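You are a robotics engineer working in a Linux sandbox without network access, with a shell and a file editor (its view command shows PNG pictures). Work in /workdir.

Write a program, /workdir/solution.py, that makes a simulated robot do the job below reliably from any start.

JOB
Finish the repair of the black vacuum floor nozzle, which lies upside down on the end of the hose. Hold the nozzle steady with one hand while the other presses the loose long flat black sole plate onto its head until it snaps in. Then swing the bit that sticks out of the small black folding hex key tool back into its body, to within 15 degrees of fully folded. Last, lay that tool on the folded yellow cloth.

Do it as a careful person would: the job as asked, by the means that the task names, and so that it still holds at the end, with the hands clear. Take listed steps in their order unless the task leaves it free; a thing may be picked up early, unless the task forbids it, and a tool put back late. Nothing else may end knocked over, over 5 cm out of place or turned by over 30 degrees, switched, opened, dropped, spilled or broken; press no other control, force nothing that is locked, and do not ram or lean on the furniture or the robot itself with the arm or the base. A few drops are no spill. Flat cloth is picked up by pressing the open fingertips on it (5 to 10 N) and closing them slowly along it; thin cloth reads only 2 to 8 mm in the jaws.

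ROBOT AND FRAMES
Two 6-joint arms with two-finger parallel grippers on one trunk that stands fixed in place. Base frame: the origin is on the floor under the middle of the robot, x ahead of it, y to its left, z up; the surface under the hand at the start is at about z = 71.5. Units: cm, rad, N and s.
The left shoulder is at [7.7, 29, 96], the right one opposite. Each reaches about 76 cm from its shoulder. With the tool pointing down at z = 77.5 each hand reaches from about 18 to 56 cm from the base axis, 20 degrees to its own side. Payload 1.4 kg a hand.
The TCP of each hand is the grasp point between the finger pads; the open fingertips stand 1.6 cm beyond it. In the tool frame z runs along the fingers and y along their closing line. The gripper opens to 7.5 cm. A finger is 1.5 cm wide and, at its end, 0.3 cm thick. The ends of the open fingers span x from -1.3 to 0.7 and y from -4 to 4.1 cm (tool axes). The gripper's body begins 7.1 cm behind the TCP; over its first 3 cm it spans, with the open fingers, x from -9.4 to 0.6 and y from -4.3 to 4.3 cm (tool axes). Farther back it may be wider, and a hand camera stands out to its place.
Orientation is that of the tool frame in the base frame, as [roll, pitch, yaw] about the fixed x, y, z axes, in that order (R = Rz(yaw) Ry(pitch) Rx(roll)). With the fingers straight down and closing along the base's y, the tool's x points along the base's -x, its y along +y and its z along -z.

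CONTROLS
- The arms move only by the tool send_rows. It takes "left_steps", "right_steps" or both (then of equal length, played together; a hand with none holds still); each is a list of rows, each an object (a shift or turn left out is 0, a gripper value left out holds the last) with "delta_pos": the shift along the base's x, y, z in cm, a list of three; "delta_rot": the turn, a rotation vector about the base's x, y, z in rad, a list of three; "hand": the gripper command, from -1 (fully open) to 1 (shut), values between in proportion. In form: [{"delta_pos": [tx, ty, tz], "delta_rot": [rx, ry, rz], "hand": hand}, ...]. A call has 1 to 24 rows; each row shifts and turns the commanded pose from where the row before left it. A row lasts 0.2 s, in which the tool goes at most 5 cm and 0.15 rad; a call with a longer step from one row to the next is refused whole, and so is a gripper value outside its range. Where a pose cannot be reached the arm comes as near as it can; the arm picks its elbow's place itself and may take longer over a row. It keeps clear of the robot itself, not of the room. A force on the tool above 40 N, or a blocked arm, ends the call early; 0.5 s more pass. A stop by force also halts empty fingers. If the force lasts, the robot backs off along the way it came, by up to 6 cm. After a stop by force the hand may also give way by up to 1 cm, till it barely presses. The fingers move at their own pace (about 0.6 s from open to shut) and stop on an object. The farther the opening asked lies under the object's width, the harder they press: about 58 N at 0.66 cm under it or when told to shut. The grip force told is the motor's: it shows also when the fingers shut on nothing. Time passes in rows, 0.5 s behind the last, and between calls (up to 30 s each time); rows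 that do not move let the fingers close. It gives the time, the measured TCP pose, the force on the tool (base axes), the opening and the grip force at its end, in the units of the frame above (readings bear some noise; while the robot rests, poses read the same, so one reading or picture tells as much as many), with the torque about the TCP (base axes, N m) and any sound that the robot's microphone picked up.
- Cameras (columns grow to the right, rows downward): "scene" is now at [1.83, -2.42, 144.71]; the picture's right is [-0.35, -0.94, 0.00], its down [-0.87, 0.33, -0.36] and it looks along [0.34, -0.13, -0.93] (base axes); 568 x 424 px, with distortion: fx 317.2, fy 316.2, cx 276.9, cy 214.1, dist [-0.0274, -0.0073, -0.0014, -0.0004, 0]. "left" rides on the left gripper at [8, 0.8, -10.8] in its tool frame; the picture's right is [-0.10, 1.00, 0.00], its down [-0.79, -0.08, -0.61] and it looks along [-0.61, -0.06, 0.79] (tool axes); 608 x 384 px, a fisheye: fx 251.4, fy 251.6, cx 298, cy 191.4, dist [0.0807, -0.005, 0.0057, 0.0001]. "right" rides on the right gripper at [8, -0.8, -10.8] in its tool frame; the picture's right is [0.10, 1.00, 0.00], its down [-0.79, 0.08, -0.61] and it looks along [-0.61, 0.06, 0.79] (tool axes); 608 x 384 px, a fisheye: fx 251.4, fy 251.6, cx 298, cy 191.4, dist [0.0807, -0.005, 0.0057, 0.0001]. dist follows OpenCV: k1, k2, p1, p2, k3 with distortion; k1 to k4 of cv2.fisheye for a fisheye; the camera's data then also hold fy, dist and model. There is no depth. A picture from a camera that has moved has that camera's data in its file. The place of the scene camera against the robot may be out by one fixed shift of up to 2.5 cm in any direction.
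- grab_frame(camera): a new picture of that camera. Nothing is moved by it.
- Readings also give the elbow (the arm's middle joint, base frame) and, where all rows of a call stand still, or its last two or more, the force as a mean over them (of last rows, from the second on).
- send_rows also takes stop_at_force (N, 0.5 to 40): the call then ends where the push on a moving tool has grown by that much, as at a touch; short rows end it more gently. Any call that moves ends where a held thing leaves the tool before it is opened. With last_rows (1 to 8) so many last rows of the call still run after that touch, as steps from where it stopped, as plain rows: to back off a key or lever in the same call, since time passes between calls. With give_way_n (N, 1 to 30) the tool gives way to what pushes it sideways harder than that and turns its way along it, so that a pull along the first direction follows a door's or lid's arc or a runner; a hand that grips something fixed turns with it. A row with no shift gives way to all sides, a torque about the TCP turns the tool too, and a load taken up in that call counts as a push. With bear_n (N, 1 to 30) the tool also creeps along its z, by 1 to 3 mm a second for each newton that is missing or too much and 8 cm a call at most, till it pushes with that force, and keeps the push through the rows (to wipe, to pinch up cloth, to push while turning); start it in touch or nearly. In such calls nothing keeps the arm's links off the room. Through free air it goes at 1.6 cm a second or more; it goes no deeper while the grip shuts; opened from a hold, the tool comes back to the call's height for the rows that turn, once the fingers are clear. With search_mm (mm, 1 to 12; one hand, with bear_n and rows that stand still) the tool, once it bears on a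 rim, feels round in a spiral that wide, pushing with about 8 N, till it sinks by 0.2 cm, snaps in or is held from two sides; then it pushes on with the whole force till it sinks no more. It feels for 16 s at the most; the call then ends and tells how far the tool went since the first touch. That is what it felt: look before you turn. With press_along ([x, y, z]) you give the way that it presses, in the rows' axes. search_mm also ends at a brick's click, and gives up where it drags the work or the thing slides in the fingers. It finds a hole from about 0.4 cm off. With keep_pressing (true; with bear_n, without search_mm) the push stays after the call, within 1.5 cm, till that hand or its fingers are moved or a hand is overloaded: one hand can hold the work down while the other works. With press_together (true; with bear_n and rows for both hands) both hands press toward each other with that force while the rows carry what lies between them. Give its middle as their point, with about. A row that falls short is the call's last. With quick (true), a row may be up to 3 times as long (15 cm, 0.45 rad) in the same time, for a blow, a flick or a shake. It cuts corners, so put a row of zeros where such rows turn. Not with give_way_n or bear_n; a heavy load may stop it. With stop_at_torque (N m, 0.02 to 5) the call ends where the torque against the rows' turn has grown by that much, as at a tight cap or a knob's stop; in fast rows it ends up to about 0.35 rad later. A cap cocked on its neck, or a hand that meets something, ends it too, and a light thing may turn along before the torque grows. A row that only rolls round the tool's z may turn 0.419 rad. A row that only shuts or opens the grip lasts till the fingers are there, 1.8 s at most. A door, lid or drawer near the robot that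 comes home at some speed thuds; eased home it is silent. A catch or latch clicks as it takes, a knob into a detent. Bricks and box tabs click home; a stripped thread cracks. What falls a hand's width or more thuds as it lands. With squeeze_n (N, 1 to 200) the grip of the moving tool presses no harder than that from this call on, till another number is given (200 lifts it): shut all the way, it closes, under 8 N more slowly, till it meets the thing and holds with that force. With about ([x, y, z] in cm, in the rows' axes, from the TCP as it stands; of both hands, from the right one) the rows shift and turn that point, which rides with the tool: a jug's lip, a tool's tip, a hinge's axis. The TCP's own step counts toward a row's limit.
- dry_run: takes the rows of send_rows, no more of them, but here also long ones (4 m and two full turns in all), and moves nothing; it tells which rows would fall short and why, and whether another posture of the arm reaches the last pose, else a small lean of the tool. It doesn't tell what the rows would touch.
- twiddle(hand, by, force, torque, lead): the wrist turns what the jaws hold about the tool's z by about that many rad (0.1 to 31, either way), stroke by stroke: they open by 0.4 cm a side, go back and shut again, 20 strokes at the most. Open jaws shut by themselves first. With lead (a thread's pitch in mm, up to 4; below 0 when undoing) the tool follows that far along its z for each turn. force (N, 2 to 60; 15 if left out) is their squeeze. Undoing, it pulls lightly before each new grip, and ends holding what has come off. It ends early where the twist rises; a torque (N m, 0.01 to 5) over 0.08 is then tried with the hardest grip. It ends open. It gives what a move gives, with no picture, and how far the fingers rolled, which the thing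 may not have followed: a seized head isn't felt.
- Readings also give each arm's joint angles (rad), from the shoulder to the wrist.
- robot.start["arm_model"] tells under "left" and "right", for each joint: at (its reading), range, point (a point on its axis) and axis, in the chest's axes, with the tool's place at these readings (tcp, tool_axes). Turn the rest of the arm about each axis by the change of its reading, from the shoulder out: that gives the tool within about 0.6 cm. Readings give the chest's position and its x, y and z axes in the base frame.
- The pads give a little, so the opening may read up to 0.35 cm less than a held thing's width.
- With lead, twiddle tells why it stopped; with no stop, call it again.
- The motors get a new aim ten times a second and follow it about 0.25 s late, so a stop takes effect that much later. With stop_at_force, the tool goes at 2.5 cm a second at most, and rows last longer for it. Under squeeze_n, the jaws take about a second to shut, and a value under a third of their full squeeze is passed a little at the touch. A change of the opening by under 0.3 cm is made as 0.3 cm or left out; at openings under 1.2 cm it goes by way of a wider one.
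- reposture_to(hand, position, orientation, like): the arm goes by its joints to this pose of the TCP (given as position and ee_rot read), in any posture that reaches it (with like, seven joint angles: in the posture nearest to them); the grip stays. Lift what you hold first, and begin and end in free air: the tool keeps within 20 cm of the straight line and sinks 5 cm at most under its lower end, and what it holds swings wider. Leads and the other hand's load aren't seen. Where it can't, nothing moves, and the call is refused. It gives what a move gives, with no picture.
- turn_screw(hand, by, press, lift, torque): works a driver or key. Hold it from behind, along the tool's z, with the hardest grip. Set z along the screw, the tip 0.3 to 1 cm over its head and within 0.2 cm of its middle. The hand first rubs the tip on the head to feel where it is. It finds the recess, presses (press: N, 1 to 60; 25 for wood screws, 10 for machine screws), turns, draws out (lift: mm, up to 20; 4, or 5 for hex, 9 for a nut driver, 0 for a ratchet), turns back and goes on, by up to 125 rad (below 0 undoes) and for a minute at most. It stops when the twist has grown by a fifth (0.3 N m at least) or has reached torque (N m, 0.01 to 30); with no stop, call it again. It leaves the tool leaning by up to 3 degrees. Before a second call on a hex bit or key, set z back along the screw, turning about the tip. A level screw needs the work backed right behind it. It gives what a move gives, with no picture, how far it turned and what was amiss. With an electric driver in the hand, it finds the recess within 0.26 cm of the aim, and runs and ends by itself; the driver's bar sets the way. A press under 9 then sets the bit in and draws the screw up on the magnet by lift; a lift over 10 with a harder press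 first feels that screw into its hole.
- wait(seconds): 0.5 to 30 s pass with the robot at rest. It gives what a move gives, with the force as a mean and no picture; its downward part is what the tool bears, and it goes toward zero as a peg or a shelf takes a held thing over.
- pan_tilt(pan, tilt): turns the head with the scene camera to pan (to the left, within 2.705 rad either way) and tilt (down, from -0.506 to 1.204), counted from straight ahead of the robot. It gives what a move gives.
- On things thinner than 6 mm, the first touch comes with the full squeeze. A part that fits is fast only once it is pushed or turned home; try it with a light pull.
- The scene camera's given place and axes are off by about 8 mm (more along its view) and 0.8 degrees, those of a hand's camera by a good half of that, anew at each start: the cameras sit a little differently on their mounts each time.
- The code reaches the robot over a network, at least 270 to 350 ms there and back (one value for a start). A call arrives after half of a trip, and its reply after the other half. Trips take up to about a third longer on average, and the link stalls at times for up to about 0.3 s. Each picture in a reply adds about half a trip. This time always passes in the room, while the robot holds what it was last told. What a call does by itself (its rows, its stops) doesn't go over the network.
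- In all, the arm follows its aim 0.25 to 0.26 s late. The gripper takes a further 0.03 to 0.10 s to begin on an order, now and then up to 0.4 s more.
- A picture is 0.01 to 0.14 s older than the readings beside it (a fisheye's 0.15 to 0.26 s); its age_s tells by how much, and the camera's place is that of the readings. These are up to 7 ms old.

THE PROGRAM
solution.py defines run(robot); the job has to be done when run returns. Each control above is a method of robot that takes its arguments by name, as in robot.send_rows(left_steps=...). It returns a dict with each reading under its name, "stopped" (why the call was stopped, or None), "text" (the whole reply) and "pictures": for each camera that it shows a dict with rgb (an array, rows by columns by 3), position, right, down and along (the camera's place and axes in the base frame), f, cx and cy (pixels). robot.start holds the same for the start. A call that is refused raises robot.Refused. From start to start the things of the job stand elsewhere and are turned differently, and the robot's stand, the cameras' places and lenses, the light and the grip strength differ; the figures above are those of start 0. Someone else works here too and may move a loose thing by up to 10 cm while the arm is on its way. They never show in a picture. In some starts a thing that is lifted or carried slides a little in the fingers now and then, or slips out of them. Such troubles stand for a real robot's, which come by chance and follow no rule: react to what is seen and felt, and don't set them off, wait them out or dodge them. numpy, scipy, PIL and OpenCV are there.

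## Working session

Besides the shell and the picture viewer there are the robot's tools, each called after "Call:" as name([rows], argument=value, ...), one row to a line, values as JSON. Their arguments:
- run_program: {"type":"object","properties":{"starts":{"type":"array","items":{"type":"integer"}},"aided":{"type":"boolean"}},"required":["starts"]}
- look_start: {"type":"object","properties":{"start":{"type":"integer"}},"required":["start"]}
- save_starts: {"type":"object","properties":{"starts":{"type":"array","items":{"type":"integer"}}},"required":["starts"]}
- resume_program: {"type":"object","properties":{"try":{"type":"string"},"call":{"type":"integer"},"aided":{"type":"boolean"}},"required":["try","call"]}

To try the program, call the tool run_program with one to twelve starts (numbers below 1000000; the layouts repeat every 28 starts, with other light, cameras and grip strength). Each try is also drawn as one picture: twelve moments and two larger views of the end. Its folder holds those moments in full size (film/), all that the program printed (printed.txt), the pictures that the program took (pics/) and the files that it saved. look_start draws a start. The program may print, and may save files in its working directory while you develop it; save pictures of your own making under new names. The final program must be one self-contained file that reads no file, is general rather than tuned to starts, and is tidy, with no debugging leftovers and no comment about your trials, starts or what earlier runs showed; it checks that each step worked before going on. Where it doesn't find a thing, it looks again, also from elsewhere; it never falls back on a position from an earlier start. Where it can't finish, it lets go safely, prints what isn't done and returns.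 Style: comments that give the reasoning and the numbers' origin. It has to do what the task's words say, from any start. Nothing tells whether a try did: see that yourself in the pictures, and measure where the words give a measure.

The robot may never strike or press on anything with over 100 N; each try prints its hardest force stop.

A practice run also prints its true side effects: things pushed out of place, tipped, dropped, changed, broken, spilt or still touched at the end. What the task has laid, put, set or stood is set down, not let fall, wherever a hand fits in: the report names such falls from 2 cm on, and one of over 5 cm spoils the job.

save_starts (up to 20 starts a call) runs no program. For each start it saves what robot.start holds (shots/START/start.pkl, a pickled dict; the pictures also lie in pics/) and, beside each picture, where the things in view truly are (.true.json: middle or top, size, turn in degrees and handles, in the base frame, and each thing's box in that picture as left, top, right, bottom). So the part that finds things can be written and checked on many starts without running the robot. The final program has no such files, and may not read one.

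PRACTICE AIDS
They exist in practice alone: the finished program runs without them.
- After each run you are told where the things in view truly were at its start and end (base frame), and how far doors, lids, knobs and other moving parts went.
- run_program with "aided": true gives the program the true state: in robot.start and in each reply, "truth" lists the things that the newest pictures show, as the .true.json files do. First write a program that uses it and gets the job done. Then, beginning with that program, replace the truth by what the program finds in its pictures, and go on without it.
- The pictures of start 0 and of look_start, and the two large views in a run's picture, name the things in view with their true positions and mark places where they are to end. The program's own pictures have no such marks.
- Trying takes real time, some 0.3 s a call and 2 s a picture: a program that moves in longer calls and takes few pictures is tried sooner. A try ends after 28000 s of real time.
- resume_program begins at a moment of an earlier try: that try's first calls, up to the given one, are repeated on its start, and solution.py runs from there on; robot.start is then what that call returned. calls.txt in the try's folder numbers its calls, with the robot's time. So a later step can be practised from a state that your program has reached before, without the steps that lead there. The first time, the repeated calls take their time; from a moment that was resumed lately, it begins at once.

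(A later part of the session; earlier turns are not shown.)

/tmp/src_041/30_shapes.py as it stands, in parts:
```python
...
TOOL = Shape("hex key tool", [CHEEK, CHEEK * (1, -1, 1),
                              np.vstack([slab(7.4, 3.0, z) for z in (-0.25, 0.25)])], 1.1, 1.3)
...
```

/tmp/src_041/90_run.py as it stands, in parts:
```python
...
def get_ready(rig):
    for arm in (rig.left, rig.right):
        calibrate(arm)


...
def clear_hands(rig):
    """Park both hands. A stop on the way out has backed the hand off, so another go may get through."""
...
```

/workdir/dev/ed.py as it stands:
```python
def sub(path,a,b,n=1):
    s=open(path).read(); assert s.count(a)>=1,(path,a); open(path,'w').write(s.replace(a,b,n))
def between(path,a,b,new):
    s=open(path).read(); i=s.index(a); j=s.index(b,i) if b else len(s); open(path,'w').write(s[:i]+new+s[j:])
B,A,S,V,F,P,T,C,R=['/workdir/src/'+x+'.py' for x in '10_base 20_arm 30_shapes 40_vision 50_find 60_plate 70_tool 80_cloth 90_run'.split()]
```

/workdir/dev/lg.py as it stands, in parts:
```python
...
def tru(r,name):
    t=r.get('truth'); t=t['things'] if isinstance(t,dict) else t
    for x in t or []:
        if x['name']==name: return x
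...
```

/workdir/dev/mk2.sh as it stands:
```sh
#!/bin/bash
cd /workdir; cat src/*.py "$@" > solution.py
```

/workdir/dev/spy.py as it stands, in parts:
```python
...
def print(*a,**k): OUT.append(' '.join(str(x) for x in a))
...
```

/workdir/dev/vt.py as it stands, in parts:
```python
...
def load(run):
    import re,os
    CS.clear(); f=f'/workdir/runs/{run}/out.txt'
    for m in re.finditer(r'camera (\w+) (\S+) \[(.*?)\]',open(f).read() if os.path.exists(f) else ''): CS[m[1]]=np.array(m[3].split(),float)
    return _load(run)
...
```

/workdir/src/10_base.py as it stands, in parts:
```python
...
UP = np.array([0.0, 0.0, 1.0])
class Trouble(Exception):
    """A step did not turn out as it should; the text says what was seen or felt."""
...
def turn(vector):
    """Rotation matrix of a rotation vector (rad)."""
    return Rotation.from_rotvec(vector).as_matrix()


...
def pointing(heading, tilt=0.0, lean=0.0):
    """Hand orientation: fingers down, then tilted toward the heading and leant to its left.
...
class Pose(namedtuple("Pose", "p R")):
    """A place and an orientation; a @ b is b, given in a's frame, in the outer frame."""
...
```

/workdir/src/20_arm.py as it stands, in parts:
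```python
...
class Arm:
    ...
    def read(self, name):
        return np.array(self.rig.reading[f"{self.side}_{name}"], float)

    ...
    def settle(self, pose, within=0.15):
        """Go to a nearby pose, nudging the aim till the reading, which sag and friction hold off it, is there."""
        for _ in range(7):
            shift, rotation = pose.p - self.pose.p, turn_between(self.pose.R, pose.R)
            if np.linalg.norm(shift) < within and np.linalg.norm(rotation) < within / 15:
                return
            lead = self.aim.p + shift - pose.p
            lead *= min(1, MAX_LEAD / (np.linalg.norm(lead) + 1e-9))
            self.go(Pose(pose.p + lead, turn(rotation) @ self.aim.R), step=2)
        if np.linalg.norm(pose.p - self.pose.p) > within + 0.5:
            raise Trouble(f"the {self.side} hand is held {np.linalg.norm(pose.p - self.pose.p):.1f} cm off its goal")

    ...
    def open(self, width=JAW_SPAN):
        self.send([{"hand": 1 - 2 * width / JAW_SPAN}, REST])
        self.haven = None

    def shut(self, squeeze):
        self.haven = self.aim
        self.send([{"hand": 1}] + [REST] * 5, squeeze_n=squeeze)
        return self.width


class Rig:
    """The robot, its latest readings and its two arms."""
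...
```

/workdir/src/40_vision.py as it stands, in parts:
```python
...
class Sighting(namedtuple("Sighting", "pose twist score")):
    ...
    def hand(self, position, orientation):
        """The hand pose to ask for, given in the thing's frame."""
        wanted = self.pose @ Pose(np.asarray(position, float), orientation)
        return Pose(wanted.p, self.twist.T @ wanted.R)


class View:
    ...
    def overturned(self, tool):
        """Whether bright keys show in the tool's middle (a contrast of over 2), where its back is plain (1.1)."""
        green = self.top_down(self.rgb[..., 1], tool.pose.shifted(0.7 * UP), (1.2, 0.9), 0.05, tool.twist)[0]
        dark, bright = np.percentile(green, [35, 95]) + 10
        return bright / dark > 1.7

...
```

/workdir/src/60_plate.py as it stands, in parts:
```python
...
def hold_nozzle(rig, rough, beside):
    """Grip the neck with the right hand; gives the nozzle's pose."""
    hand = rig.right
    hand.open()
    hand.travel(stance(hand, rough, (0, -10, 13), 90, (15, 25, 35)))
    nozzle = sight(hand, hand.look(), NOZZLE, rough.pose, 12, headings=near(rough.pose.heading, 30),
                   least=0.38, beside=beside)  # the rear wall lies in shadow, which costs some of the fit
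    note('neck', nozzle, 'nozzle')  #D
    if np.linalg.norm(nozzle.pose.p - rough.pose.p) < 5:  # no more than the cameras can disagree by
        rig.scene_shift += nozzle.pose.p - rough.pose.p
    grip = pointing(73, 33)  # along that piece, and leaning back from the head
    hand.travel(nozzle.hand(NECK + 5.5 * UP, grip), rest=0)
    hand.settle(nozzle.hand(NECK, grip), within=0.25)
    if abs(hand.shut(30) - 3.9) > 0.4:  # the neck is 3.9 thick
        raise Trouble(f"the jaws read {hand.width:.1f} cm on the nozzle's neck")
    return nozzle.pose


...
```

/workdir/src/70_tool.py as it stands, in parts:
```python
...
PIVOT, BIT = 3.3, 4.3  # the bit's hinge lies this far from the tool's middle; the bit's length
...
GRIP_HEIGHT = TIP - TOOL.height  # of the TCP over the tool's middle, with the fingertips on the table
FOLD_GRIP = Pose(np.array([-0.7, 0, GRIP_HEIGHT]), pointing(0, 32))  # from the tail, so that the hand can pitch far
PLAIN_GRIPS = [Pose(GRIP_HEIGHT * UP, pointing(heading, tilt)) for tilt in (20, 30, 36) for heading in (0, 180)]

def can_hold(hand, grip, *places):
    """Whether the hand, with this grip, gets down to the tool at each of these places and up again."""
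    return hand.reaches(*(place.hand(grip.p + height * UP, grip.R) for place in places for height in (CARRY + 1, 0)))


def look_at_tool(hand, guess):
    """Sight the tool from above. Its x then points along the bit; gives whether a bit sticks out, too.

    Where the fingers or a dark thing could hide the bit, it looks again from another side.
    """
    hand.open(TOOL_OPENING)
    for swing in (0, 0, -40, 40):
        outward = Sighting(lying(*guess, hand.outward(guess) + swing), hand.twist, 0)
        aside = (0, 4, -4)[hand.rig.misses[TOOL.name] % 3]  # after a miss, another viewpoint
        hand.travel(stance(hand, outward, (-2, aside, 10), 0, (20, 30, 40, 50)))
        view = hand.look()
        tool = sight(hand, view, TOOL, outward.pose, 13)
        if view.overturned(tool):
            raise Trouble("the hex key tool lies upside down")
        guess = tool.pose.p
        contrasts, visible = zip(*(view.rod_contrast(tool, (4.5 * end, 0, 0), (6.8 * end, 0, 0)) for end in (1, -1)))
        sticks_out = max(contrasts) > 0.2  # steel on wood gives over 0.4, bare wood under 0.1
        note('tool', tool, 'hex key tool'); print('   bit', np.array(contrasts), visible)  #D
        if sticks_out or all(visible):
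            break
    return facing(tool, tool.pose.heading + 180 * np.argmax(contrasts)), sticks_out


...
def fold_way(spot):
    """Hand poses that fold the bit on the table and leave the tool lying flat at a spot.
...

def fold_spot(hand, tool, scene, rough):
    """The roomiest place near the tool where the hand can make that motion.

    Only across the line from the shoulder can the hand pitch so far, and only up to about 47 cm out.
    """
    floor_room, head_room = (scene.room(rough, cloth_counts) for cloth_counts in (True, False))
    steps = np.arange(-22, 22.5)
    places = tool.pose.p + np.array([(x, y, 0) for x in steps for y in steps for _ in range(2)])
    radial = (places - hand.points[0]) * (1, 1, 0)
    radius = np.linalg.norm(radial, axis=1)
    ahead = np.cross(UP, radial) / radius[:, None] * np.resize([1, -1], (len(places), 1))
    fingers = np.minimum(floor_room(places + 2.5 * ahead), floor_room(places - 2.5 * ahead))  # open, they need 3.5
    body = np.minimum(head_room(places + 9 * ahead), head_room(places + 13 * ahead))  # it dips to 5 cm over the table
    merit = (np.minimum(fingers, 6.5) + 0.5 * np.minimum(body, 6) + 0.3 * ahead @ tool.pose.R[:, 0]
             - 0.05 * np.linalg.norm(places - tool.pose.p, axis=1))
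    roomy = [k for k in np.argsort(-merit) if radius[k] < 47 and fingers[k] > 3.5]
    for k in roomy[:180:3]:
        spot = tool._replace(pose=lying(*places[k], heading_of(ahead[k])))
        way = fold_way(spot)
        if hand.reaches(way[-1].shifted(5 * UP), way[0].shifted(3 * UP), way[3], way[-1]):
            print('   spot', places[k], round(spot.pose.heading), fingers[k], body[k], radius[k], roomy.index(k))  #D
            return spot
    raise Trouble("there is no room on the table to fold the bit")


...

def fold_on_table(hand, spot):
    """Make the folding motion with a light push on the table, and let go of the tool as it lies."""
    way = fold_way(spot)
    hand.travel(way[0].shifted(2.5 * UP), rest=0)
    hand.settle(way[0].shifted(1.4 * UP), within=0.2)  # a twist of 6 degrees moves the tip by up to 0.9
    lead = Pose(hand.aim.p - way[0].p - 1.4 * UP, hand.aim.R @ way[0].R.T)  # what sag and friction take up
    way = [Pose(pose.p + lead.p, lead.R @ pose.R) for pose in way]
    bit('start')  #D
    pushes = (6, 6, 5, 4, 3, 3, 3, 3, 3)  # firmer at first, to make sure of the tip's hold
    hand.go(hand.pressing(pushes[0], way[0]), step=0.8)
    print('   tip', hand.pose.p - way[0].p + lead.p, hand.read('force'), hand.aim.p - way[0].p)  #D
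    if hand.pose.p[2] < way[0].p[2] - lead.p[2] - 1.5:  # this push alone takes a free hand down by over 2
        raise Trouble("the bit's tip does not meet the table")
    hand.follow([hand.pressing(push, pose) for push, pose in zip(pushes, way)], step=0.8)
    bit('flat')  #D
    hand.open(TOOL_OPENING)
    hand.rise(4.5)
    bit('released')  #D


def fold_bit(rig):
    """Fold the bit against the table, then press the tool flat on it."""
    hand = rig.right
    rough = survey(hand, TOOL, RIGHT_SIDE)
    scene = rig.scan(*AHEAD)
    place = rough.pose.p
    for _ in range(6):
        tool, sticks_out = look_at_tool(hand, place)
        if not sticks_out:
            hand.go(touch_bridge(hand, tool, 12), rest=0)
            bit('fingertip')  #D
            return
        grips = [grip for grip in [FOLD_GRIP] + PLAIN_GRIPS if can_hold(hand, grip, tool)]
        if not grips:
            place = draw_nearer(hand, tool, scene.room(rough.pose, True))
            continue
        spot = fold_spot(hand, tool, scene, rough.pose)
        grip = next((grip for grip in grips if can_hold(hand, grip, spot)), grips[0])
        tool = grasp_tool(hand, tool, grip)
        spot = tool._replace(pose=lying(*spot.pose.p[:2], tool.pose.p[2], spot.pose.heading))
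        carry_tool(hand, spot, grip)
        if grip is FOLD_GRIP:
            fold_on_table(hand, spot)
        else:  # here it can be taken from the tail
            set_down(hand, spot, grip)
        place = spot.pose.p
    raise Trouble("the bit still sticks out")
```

```bash
cd /workdir && cat > /tmp/e.py <<'E'
exec(open('dev/ed.py').read())
sub(P,"if abs(hand.shut(30) - 3.9) > 0.4:  # the neck is 3.9 thick","if abs(hand.shut(30) - 3.8) > 0.5:  # the neck is 3.9 thick, and the pads give up to 0.35")
sub(T,'''    """Sight the tool from above. Its x then points along the bit; gives whether a bit sticks out, too.

    Where the fingers or a dark thing could hide the bit, it looks again from another side.
''','''    """Sight the tool from above, its x along the bit; gives it, whether the bit sticks out and whether it lies overturned.

    Where the fingers or a dark thing could hide the bit, it looks again from another side.
''')
sub(T,'''        if view.overturned(tool):
            raise Trouble("the hex key tool lies upside down")
''','')
sub(T,"np.argmax(contrasts)), sticks_out\n","np.argmax(contrasts)), sticks_out, view.overturned(tool)\n")
sub(T,"print('   bit', np.array(contrasts), visible)","print('   bit', np.array(contrasts), visible, view.overturned(tool))")
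sub(T,'''def fold_spot(''','''def flip_way(spot):
    """Hand poses that right an overturned tool: stood on the bit's tip, it is led over that tip and pivots in the jaws.

    That way round, the bit bears against its stop. The tool ends 2 cm beyond the spot, which keeps the tip near it too.
    """
    length = PIVOT + BIT - FOLD_GRIP.p[0]
    tip = np.array([2 - length, 0, 0.15 - TOOL.height])
    return [spot.hand(tip - length * turn([0, np.radians(slope), 0])[:, 0] + GRIP_HEIGHT * pointing(0, tilt) @ -UP,
                      pointing(0, tilt)) for slope, tilt in np.linspace((85, -53), (174, 10), 9)]


def fold_spot(''')
sub(T,'def fold_spot(hand, tool, scene, rough):','def fold_spot(hand, tool, scene, rough, way_at):')
sub(T,'''        way = fold_way(spot)
        if hand''','''        way = way_at(spot)
        if hand''')
sub(T,'''def fold_on_table(hand, spot):
    """Make the folding motion with a light push on the table, and let go of the tool as it lies."""
    way = fold_way(spot)
''','''def lead_over_tip(hand, way, squeeze):
    """Go one of those ways with a light push on the table, and let go of the tool as it lies."""
''')
sub(T,"for push, pose in zip(pushes, way)], step=0.8)","for push, pose in zip(pushes, way)], step=0.8, squeeze_n=squeeze)")
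sub(T,"        tool, sticks_out = look_at_tool(hand, place)","        tool, sticks_out, overturned = look_at_tool(hand, place)")
sub(C,"        tool, sticks_out = look_at_tool(hand, place)","        tool, sticks_out, _ = look_at_tool(hand, place)")
sub(T,"        spot = fold_spot(hand, tool, scene, rough.pose)\n","        way_at, squeeze = (flip_way, 9) if overturned else (fold_way, 60)  # 9 N bears the push, yet lets it pivot\n        spot = fold_spot(hand, tool, scene, rough.pose, way_at)\n")
sub(T,"            fold_on_table(hand, spot)\n","            lead_over_tip(hand, way_at(spot), squeeze)\n")
sub(T,"    for _ in range(6):\n        tool, sticks","    for _ in range(7):\n        tool, sticks")
E
python3 /tmp/e.py; cat > dev/r5.py <<'E'

def dev_run(robot):
    rig=Rig(robot)
    clear_hands(rig); get_ready(rig)
    for step in (fold_bit,lay_tool):
        for k in range(3):
            try: step(rig); print('Done'); break
            except Trouble as t: print('folding',t)
            finally: clear_hands(rig)
E
dev/mk2.sh dev/spy.py dev/r5.py; sed -n 168,176p runs/032_start9/calls.txt
```

```text
168 256.2 s send_rows
169 257.4 s send_rows
170 258.8 s send_rows
171 261.1 s send_rows
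172 263.4 s send_rows
173 265.2 s send_rows
174 266.5 s send_rows
175 267.5 s reposture_to
176 272.0 s send_rows
```

Call:
resume_program(try="032_start9", call=172, aided=true)

```text
start 9: the program ran to its end; ended at 610 s after 228 calls; force stops 0; side effects: none; picture: runs/049_start9/film.png
truly, at the start (base frame, cm): vacuum floor nozzle middle [45.2, 2.1, 73.5], turned 105.0 degrees; nozzle head middle [53.7, 6.5, 72.8], turned to 0.0 degrees (shut -14.0, open 14.0); folding hex key tool middle [62.5, -10.3, 72.6], turned -11.0 degrees; folded cleaning cloth middle [39.6, -24.0, 72.5], turned -135.0 degrees; vacuum hose handle middle [30.8, -9.4, 73.4], turned 105.0 degrees; near nozzle wheel middle [46.4, 6.9, 74.4], turned to 0.0 degrees (shut 0.0, open 360.0); plastic chip middle [15.2, -22.7, 71.6], turned -165.0 degrees; far nozzle wheel middle [51.4, -0.5, 74.4], turned to 0.0 degrees (shut 0.0, open 360.0); steel parts dish middle [44.2, -40.7, 72.3], turned -131.0 degrees; nozzle sole plate middle [63.0, 14.9, 72.0], turned -135.0 degrees
truly, at the end (base frame, cm): vacuum floor nozzle middle [45.2, 2.2, 73.5], turned 105.0 degrees; nozzle head middle [53.7, 6.6, 72.8], turned to 0.2 degrees (shut -14.0, open 14.0); fold-out cross-head bit middle [42.9, -23.8, 76.0], turned to 125.9 degrees (shut 0.0, open 180.0); folding hex key tool middle [38.6, -25.1, 74.6], turned 103.0 degrees; folded cleaning cloth middle [39.7, -24.2, 72.5], turned -135.0 degrees; four millimetre hex key middle [36.7, -26.5, 74.6], turned to 2.5 degrees (shut 0.0, open 180.0); five millimetre hex key middle [36.6, -25.8, 74.6], turned to 2.5 degrees (shut 0.0, open 180.0); six millimetre hex key middle [36.4, -25.0, 74.6], turned to 2.0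 degrees (shut 0.0, open 180.0); steel parts dish middle [44.2, -40.7, 72.3], turned -131.0 degrees; two millimetre hex key middle [40.8, -25.5, 74.5], turned to -0.0 degrees (shut 0.0, open 180.0); three millimetre hex key middle [40.4, -23.7, 74.5], turned to 1.4 degrees (shut 0.0, open 180.0); plastic chip middle [15.2, -22.7, 71.6], turned -165.0 degrees; vacuum hose handle middle [30.8, -9.4, 73.4], turned 105.0 degrees
truly, parts that move: nozzle head turns from -14 (shut) to 14 (open) degrees: 0 at the start, 0 to 0.3 on the way, 0.2 at the end; near nozzle wheel turns from 0 (shut) to 360 (open) degrees: 0 at the start, 0 to 0 on the way, -0 at the end; far nozzle wheel turns from 0 (shut) to 360 (open) degrees: 0 at the start, 0 to 0 on the way, -0 at the end; fan speed knob turns from 0 (shut) to 100 (open) degrees: 0 at the start, 0 to 0 on the way, 0 at the end; fold-out cross-head bit turns from 0 (shut) to 180 (open) degrees: 178 at the start, 125.8 to 178.1 on the way, 125.9 at the end; three millimetre hex key turns from 0 (shut) to 180 (open) degrees: 1.5 at the start, 1.4 to 1.5 on the way, 1.4 at the end; two millimetre hex key turns from 0 (shut) to 180 (open) degrees: -0 at the start, -0 to -0 on the way, -0 at the end; six millimetre hex key turns from 0 (shut) to 180 (open) degrees: 2.2 at the start, 2 to 2.2 on the way, 2 at the end
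folding the bit's tip does not meet the table
folding the fingertips did not land on the hex key tool's back
folding the fingertips did not land on the hex key tool's back
folding the bit sticks out again
folding the bit sticks out again
folding the bit sticks out again
```

```bash
cd /workdir && cat runs/049_start9/out.txt | cut -c1-170
```

```text
camera left 0.61 [-0.32 -0.38  0.82]
camera right 0.6 [-0.87  0.14 -0.03]
22 scene hex key tool 0.82 [ 52.21 -10.55  72.4 ] 13.6 tw [-0. -0. -0.] err [ 0.8  -0.18 -0.2 ] -2.4
28 tool hex key tool 0.75 [ 51.74 -10.58  72.24] 13.2 tw [-0.7 -1.8 -0.3] err [ 0.33 -0.08 -0.36] -2.8
   bit [0.01 0.43] (np.True_, np.True_) True
   spot [ 48.74 -10.58  72.24] -66 6.41327037513256 15.531375312805176 46.94304684162778 0
35 near hex key tool 0.70 [ 51.62 -10.45  72.57] -166.7 tw [ 0.7  3.1 -0.3] err [ 0.25  0.09 -0.03] -2.7
   felt [ 0.38 -0.06  0.14] [0.5 0.3 6. ]
47 setdown TRUE bit 178.0 ([48.5, -10.3, 72.8], 26.0, 174)
54 tool hex key tool 0.77 [ 48.99 -10.27  72.17] 113.3 tw [-2.7  1.4 -0.6] err [-0.24 -0.54 -0.43] -2.7
   bit [0.  0.9] (np.True_, np.False_) True
   spot [ 47.99 -10.27  72.17] -65 6.1254111781716345 15.547904336452484 46.3902146430207 0
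65 near hex key tool 0.69 [ 48.64 -10.38  72.86] -65.7 tw [ 2.2 -2.7 -0.6] err [-0.18 -0.18  0.26] -1.7
   felt [-0.23 -0.15  0.13] [-5.3 -3.2  6. ]
79 start TRUE bit 172.7 ([44.8, -4.0, 81.1], 25.0, 95)
   tip [-0.07 -0.32 -0.71] [-4.2 -0.3  3.6] [-0.66 -0.8  -3.11]
81 flat TRUE bit 149.5 ([48.6, -11.9, 73.3], 27.0, 166)
84 released TRUE bit 150.9 ([48.3, -11.7, 72.6], 25.0, 179)
88 tool hex key tool 0.79 [ 48.75 -11.84  72.19] 112.7 tw [-2.   2.1 -0.9] err [-0.31 -0.35 -0.41] -2.3
   bit [0.02 0.33] (np.True_, np.False_) True
   spot [ 48.75 -10.84  72.19] -66 6.2757641732692715 15.399322509765625 46.84607927102988 0
99 near hex key tool 0.72 [ 48.52 -11.78  72.84] -66.8 tw [ 1.7 -2.6 -0.9] err [-0.16 -0.16  0.24] -1.8
   felt [-0.2  -0.08  0.12] [-0.7 -0.7  3.3]
112 start TRUE bit 150.9 ([45.8, -4.5, 80.9], 25.0, 98)
   tip [-0.52 -0.62 -2.39] [-2.2  0.7  0.8] [-0.69 -0.79 -3.13]
folding the bit's tip does not meet the table
125 scene hex key tool 0.86 [ 48.98 -12.24  72.29] 117.7 tw [-0.  0.  0.] err [-0.48 -0.85 -0.31] 0.7
131 tool hex key tool 0.81 [ 48.43 -12.35  71.95] 113.8 tw [-1.2  2.2 -1.3] err [-0.33 -0.31 -0.65] -3.2
   bit [0.03 0.03] (np.True_, np.True_) True
134 near hex key tool 0.70 [ 48.09 -12.07  72.21] 114.1 tw [-0.3  1.8 -1.3] err [ 0.07 -0.14 -0.39] -2.9
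   bridge [-0.82 -0.39 -0.87] [-3.  -0.5  6.9]
folding the fingertips did not land on the hex key tool's back
152 high hex key tool 0.95 [ 48.28 -12.97  71.47] 114.4 tw [-0.1  0.4 -0.4] err [-0.85  0.01 -1.13] -2.6
158 tool hex key tool 0.84 [ 48.28 -12.28  71.91] 113.8 tw [-0.5  1.7 -1.2] err [-0.24 -0.31 -0.69] -3.2
   bit [0.03 0.02] (np.True_, np.True_) True
161 near hex key tool 0.70 [ 47.98 -12.07  72.2 ] 114.0 tw [ 0.3  1.5 -1.2] err [ 0.08 -0.13 -0.4 ] -3.0
   bridge [-0.8  -0.47 -0.88] [ 1.7  0.4 10.3]
folding the fingertips did not land on the hex key tool's back
170 scene cloth 0.92 [ 40.  -24.   73.5] 50.0 tw [0. 0. 0.] err [-0.28  0.28  0.  ] 5.0
172 scene hex key tool 0.85 [ 48.86 -12.33  72.26] 116.8 tw [-0.  0.  0.] err [-0.6  -0.89 -0.34] -0.2
178 tool hex key tool 0.80 [ 48.07 -12.36  71.89] 112.7 tw [-0.   1.5 -1.4] err [-0.27 -0.17 -0.71] -4.3
   bit [0.01 0.01] (np.True_, np.True_) True
181 near hex key tool 0.65 [ 47.87 -12.29  72.73] -66.3 tw [-0.1 -2.4 -1.5] err [-0.11 -0.02  0.13] -3.3
   felt [-0.06 -0.5  -0.08] [-1.9 -0.8  6.6]
192 cloth cloth 0.41 [ 39.  -25.   73.5] 40.0 tw [-2.3  0.7 -1.5] err [1.13 0.28 0.  ] -5.0
195 setdown TRUE bit 125.8 ([38.4, -25.0, 74.6], 104.0, 176)
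202 tool hex key tool 0.68 [ 38.28 -25.61  75.1 ] 8.2 tw [-1.4 -4.  -2.3] err [0.43 0.42 0.5 ] -4.8
   bit [1.04 0.01] (np.True_, np.True_) True
folding the bit sticks out again
206 scene cloth 0.73 [ 40.  -24.   73.5] 50.0 tw [0. 0. 0.] err [-0.35  0.07  0.  ] 5.0
208 scene hex key tool 0.92 [ 40.57 -26.34  72.48] 14.4 tw [-0. -0. -0.] err [-1.65  1.65 -2.12] 1.4
214 tool hex key tool 0.79 [ 39.07 -25.32  74.77] 9.1 tw [-1.9 -6.6 -2.3] err [-0.41  0.32  0.17] -3.9
   bit [0.89 0.  ] (np.True_, np.False_) True
folding the bit sticks out again
218 scene cloth 0.73 [ 40.  -24.   73.5] 50.0 tw [0. 0. 0.] err [-0.35  0.07  0.  ] 5.0
220 scene hex key tool 0.92 [ 40.55 -26.34  72.47] 14.2 tw [-0. -0. -0.] err [-1.62  1.65 -2.13] 1.2
226 tool hex key tool 0.78 [ 39.21 -25.33  74.86] 9.0 tw [-2.  -7.6 -2.5] err [-0.55  0.36  0.26] -4.0
   bit [0.87 0.01] (np.True_, np.True_) True
folding the bit sticks out again
```

```bash
cd /workdir && python3 - <<'E'
exec(open('dev/vt.py').read())
L=load('049_start9')
for i in range(66,85):
    tag,n,k,o=L[i]
    if 'right_position' not in o: continue
    R=Rotation.from_euler('xyz',o['right_ee_rot']).as_matrix()
    t=tru(o,'folding hex key tool') or {}; b=tru(o,'fold-out cross-head bit') or {}
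    print(i,tag[:26],np.array(o['right_position']),'z',R[:,2].round(2),'F',o['right_force'],o['right_width'],o['right_grasp_force'],t.get('centre'),t.get('tilt'),b.get('now'))
E
cat > /tmp/e.py <<'E'
exec(open('dev/ed.py').read())
between(T,'def flip_way(','def fold_spot','''def flip_way(spot):
    """Hand poses that right an overturned tool: stood on the bit's tip, it is led over that tip and pivots in the jaws.

    From just past upright on, the bit bears against its stop. The hand pitches back only as its body nears the table.
    """
    length = PIVOT + BIT - FLIP_GRIP.p[0]
    tip = np.array([-6, 0, 0.15 - TOOL.height])  # so the tip and the tool's last place are both near the spot
    way = []
    for body, tilt in ((97, -55), (107, -55), (117, -55), (127, -50), (137, -42), (147, -33), (157, -24), (166, -15), (174, -5)):
        middle = tip - length * turn([0, np.radians(body), 0])[:, 0]
        way.append(spot.hand(middle - GRIP_HEIGHT * pointing(0, tilt + 42)[:, 2], pointing(0, tilt)))
    return way


# pushes: on the table at each pose of the way, firmer at first to make sure of the tip's hold.
Motion = namedtuple("Motion", "grip way pushes squeeze")
FOLD = Motion(FOLD_GRIP, fold_way, (6, 6, 5, 4, 3, 3, 3, 3, 3), 60)
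FLIP = Motion(FLIP_GRIP, flip_way, (4, 4, 3, 3, 3, 2, 2, 2, 2), 4)


''')
sub(T,"PLAIN_GRIPS = ","FLIP_GRIP = Pose(np.array([-2.0, 0, GRIP_HEIGHT]), pointing(0, 42))\nPLAIN_GRIPS = ")
sub(T,'def fold_spot(hand, tool, scene, rough, way_at):','def fold_spot(hand, tool, scene, rough, motion):')
sub(T,'way = way_at(spot)','way = motion.way(spot)')
sub(T,'''def lead_over_tip(hand, way, squeeze):
    """Go one of those ways with a light push on the table, and let go of the tool as it lies."""
''','''def lead_over_tip(hand, spot, motion):
    """Make one of those motions with a light push on the table, and let go of the tool as it lies."""
    way, pushes = motion.way(spot), motion.pushes
''')
sub(T,"    pushes = (6, 6, 5, 4, 3, 3, 3, 3, 3)  # firmer at first, to make sure of the tip's hold\n","")
sub(T,"squeeze_n=squeeze","squeeze_n=motion.squeeze")
between(T,"        grips = [grip for grip in [FOLD_GRIP]","        if not grips","""        motion = FLIP if overturned else FOLD
        grips = [grip for grip in [motion.grip] + PLAIN_GRIPS if can_hold(hand, grip, tool)]
""")
between(T,"        way_at, squeeze = ","        grip = next(","        spot = fold_spot(hand, tool, scene, rough.pose, motion)\n")
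sub(T,"        if grip is FOLD_GRIP:\n            lead_over_tip(hand, way_at(spot), squeeze)","        if grip is motion.grip:\n            lead_over_tip(hand, spot, motion)")
E
python3 /tmp/e.py; cat > dev/r5.py <<'E'

def dev_run(robot):
    rig=Rig(robot)
    rig.right.camera_shift=np.array([-0.87,0.14,-0.03])
    clear_hands(rig)
    try: fold_bit(rig); print('Done')
    except Trouble as t: print('folding',t)
    clear_hands(rig)
E
dev/mk2.sh dev/spy.py dev/r5.py; sed -n 218,232p runs/049_start9/calls.txt
```

```text
66 settle<grasp_tool [48.25 -9.87 75.62] z [ 0.17 -0.47 -0.87] F [-2.7, -2.5, 0.6] 5.94 0.1 [48.4, -10.3, 72.6] 179 178.0
67 settle<grasp_tool [48.29 -9.77 75.82] z [ 0.17 -0.46 -0.87] F [-3.5, -2.0, 0.3] 5.94 0.0 [48.4, -10.3, 72.6] 179 178.0
68 settle<poise [48.58 -9.66 74.92] z [ 0.19 -0.45 -0.87] F [-8.3, -5.5, 3.0] 5.94 0.0 [48.4, -10.3, 72.6] 179 178.0
69 settle<poise [48.33 -9.65 74.4 ] z [ 0.18 -0.46 -0.87] F [-2.9, -2.3, 1.9] 5.94 0.0 [48.4, -10.3, 72.6] 179 178.0
70 grasp_tool<fold_bit [48.12 -9.6  73.49] z [ 0.17 -0.45 -0.87] F [-5.3, -3.2, 6.0] 5.94 0.1 [48.4, -10.3, 72.6] 179 178.0
71 shut<grasp_tool [48.46 -9.5  73.42] z [ 0.18 -0.45 -0.88] F [-0.4, 0.3, 6.5] 4.06 58.8 [48.6, -10.2, 72.6] 179 178.0
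72 rise<carry_tool [ 47.08 -10.1   74.56] z [ 0.13 -0.47 -0.87] F [4.5, 2.8, -3.3] 4.06 59.0 [47.2, -10.8, 73.6] 176 178.1
73 rise<carry_tool [ 46.88 -10.21  77.51] z [ 0.12 -0.47 -0.87] F [-0.3, 0.3, -2.7] 4.06 59.1 [47.0, -10.9, 76.5] 176 178.1
74 travel<carry_tool [47.43 -9.81 77.86] z [ 0.16 -0.46 -0.88] F [2.5, 1.3, -2.3] 4.06 59.2 [47.6, -10.5, 76.9] 178 178.1
75 travel<lead_over_tip [45.13 -4.38 82.71] z [-0.37  0.71 -0.59] F [3.5, -0.1, -1.6] 4.06 58.8 [44.9, -4.1, 81.9] 97 172.7
76 settle<lead_over_tip [45.04 -4.39 81.85] z [-0.39  0.73 -0.56] F [2.8, 0.8, -2.5] 4.06 59.1 [44.7, -4.1, 81.1] 95 172.7
77 settle<lead_over_tip [45.27 -4.29 81.79] z [-0.38  0.73 -0.56] F [3.0, 0.0, -1.3] 4.06 59.2 [45.0, -4.0, 81.0] 95 172.7
78 settle<lead_over_tip [44.99 -4.33 81.57] z [-0.38  0.73 -0.56] F [3.9, 0.1, -2.7] 4.06 59.3 [44.7, -4.0, 80.8] 95 172.7
79 settle<lead_over_tip [45.11 -4.31 81.83] z [-0.39  0.73 -0.56] F [-2.6, 0.2, -2.7] 4.06 59.1 [44.8, -4.0, 81.1] 95 172.7
80 lead_over_tip<fold_bit [45.11 -4.6  79.9 ] z [-0.38  0.71 -0.6 ] F [-4.2, -0.3, 3.6] 4.06 58.9 [44.9, -4.4, 79.2] 98 171.5
81 lead_over_tip<fold_bit [ 48.56 -11.6   74.14] z [-0.01 -0.09 -1.  ] F [5.2, 2.9, 0.9] 4.09 11.9 [48.6, -11.9, 73.3] 166 149.5
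82 open<lead_over_tip [ 48.72 -11.72  74.1 ] z [ 0.   -0.1  -0.99] F [4.6, 0.8, 0.6] 6.01 0.1 [48.3, -11.7, 72.6] 179 150.9
83 rise<lead_over_tip [ 48.16 -11.98  77.7 ] z [-0.02 -0.11 -0.99] F [-0.5, -0.2, -1.5] 6.01 0.0 [48.3, -11.7, 72.6] 179 150.9
84 rise<lead_over_tip [ 48.06 -12.03  78.59] z [-0.03 -0.11 -0.99] F [-0.3, 0.2, -1.5] 6.01 0.1 [48.3, -11.7, 72.6] 179 150.9
218 331.7 s send_rows
219 333.3 s send_rows
220 334.7 s send_rows
221 336.4 s send_rows
222 337.6 s send_rows
223 338.9 s send_rows
224 339.3 s dry_run
225 343.9 s send_rows
226 344.2 s grab_frame
227 345.0 s dry_run
228 345.3 s dry_run
229 345.6 s dry_run
230 346.0 s dry_run
231 346.3 s dry_run
232 346.6 s dry_run
```

Call:
resume_program(try="032_start9", call=172, aided=true)

```text
start 9: the program ran to its end; ended at 374 s after 72 calls; force stops 0; side effects: none; picture: runs/050_start9/film.png
truly, at the start (base frame, cm): vacuum floor nozzle middle [45.2, 2.1, 73.5], turned 105.0 degrees; nozzle head middle [53.7, 6.5, 72.8], turned to 0.0 degrees (shut -14.0, open 14.0); folding hex key tool middle [62.5, -10.3, 72.6], turned -11.0 degrees; folded cleaning cloth middle [39.6, -24.0, 72.5], turned -135.0 degrees; vacuum hose handle middle [30.8, -9.4, 73.4], turned 105.0 degrees; near nozzle wheel middle [46.4, 6.9, 74.4], turned to 0.0 degrees (shut 0.0, open 360.0); plastic chip middle [15.2, -22.7, 71.6], turned -165.0 degrees; far nozzle wheel middle [51.4, -0.5, 74.4], turned to 0.0 degrees (shut 0.0, open 360.0); steel parts dish middle [44.2, -40.7, 72.3], turned -131.0 degrees; nozzle sole plate middle [63.0, 14.9, 72.0], turned -135.0 degrees
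truly, at the end (base frame, cm): vacuum floor nozzle middle [45.2, 2.2, 73.5], turned 105.0 degrees; nozzle head middle [53.7, 6.6, 72.8], turned to 0.2 degrees (shut -14.0, open 14.0); fold-out cross-head bit middle [47.9, -14.4, 74.3], turned to 104.9 degrees (shut 0.0, open 180.0); folding hex key tool middle [46.0, -11.0, 72.6], turned 27.0 degrees; folded cleaning cloth middle [39.6, -24.0, 72.5], turned -135.0 degrees; steel parts dish middle [44.2, -40.7, 72.3], turned -131.0 degrees; plastic chip middle [15.2, -22.7, 71.6], turned -165.0 degrees; grit crumb middle [55.8, -28.4, 71.8], turned 16.0 degrees; grit crumb middle [57.5, -30.7, 71.8], turned 5.0 degrees; vacuum hose handle middle [30.8, -9.4, 73.4], turned 105.0 degrees; three millimetre hex key middle [47.8, -12.5, 72.5], turned to 1.5 degrees (shut 0.0, open 180.0); five millimetre hex key middle [44.8, -9.3, 72.6], turned to 2.6 degrees (shut 0.0, open 180.0); six millimetre hex key middle [45.6, -8.9, 72.6], turned to 2.1 degrees (shut 0.0, open 180.0)
truly, parts that move: nozzle head turns from -14 (shut) to 14 (open) degrees: 0 at the start, 0 to 0.2 on the way, 0.2 at the end; near nozzle wheel turns from 0 (shut) to 360 (open) degrees: 0 at the start, 0 to 0 on the way, -0 at the end; far nozzle wheel turns from 0 (shut) to 360 (open) degrees: 0 at the start, 0 to 0 on the way, -0 at the end; fold-out cross-head bit turns from 0 (shut) to 180 (open) degrees: 178 at the start, 104.9 to 178.1 on the way, 104.9 at the end; five millimetre hex key turns from 0 (shut) to 180 (open) degrees: 2.6 at the start, 2.6 to 2.6 on the way, 2.6 at the end; six millimetre hex key turns from 0 (shut) to 180 (open) degrees: 2.2 at the start, 2.1 to 2.2 on the way, 2.1 at the end; four millimetre hex key turns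 from 0 (shut) to 180 (open) degrees: 2.7 at the start, 2.6 to 2.7 on the way, 2.6 at the end; two millimetre hex key turns from 0 (shut) to 180 (open) degrees: -0 at the start, -0 to -0 on the way, -0 at the end
folding the bit's tip does not meet the table
```

```bash
cd /workdir && cat runs/050_start9/out.txt | cut -c1-170
```

```text
6 scene hex key tool 0.83 [ 52.24 -10.53  72.39] 14.1 tw [-0. -0.  0.] err [ 0.82 -0.16 -0.21] -1.9
12 tool hex key tool 0.76 [ 51.62 -10.56  72.25] 13.6 tw [-0.7 -1.6  0.1] err [ 0.22 -0.02 -0.35] -2.4
   bit [0.04 0.38] (np.True_, np.True_) True
   spot [ 47.62 -11.56  72.25] -66 4.915626126527786 15.160989379882812 45.51863315113913 9
19 near hex key tool 0.68 [ 51.32 -10.53  72.59] -166.4 tw [0.8 2.1 0.1] err [-0.05  0.09 -0.01] -2.4
   felt [0.47 0.12 0.07] [-1.6  0.   7.9]
35 setdown TRUE bit 178.0 ([47.2, -10.9, 72.7], 25.0, 175)
42 tool hex key tool 0.77 [ 47.48 -10.88  72.13] 112.9 tw [-2.   1.3 -0.1] err [-0.18 -0.45 -0.47] -2.1
   bit [0.04 0.91] (np.True_, np.False_) True
   spot [46.48 -9.88 72.13] -64 5.199814029783011 15.7327308177948 45.20644315619465 6
53 near hex key tool 0.71 [ 47.22 -10.82  73.04] -65.8 tw [ 1.4 -1.9 -0.2] err [-0.02 -0.23  0.44] -0.8
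   felt [-0.05 -0.33  0.01] [-4.3 -1.9  6. ]
64 start TRUE bit 144.6 ([43.9, -5.2, 81.5], 26.0, 83)
   tip [-0.4  -0.34 -1.51] [-6.1  0.1  1. ] [-0.41 -0.48 -2.01]
folding the bit's tip does not meet the table
```

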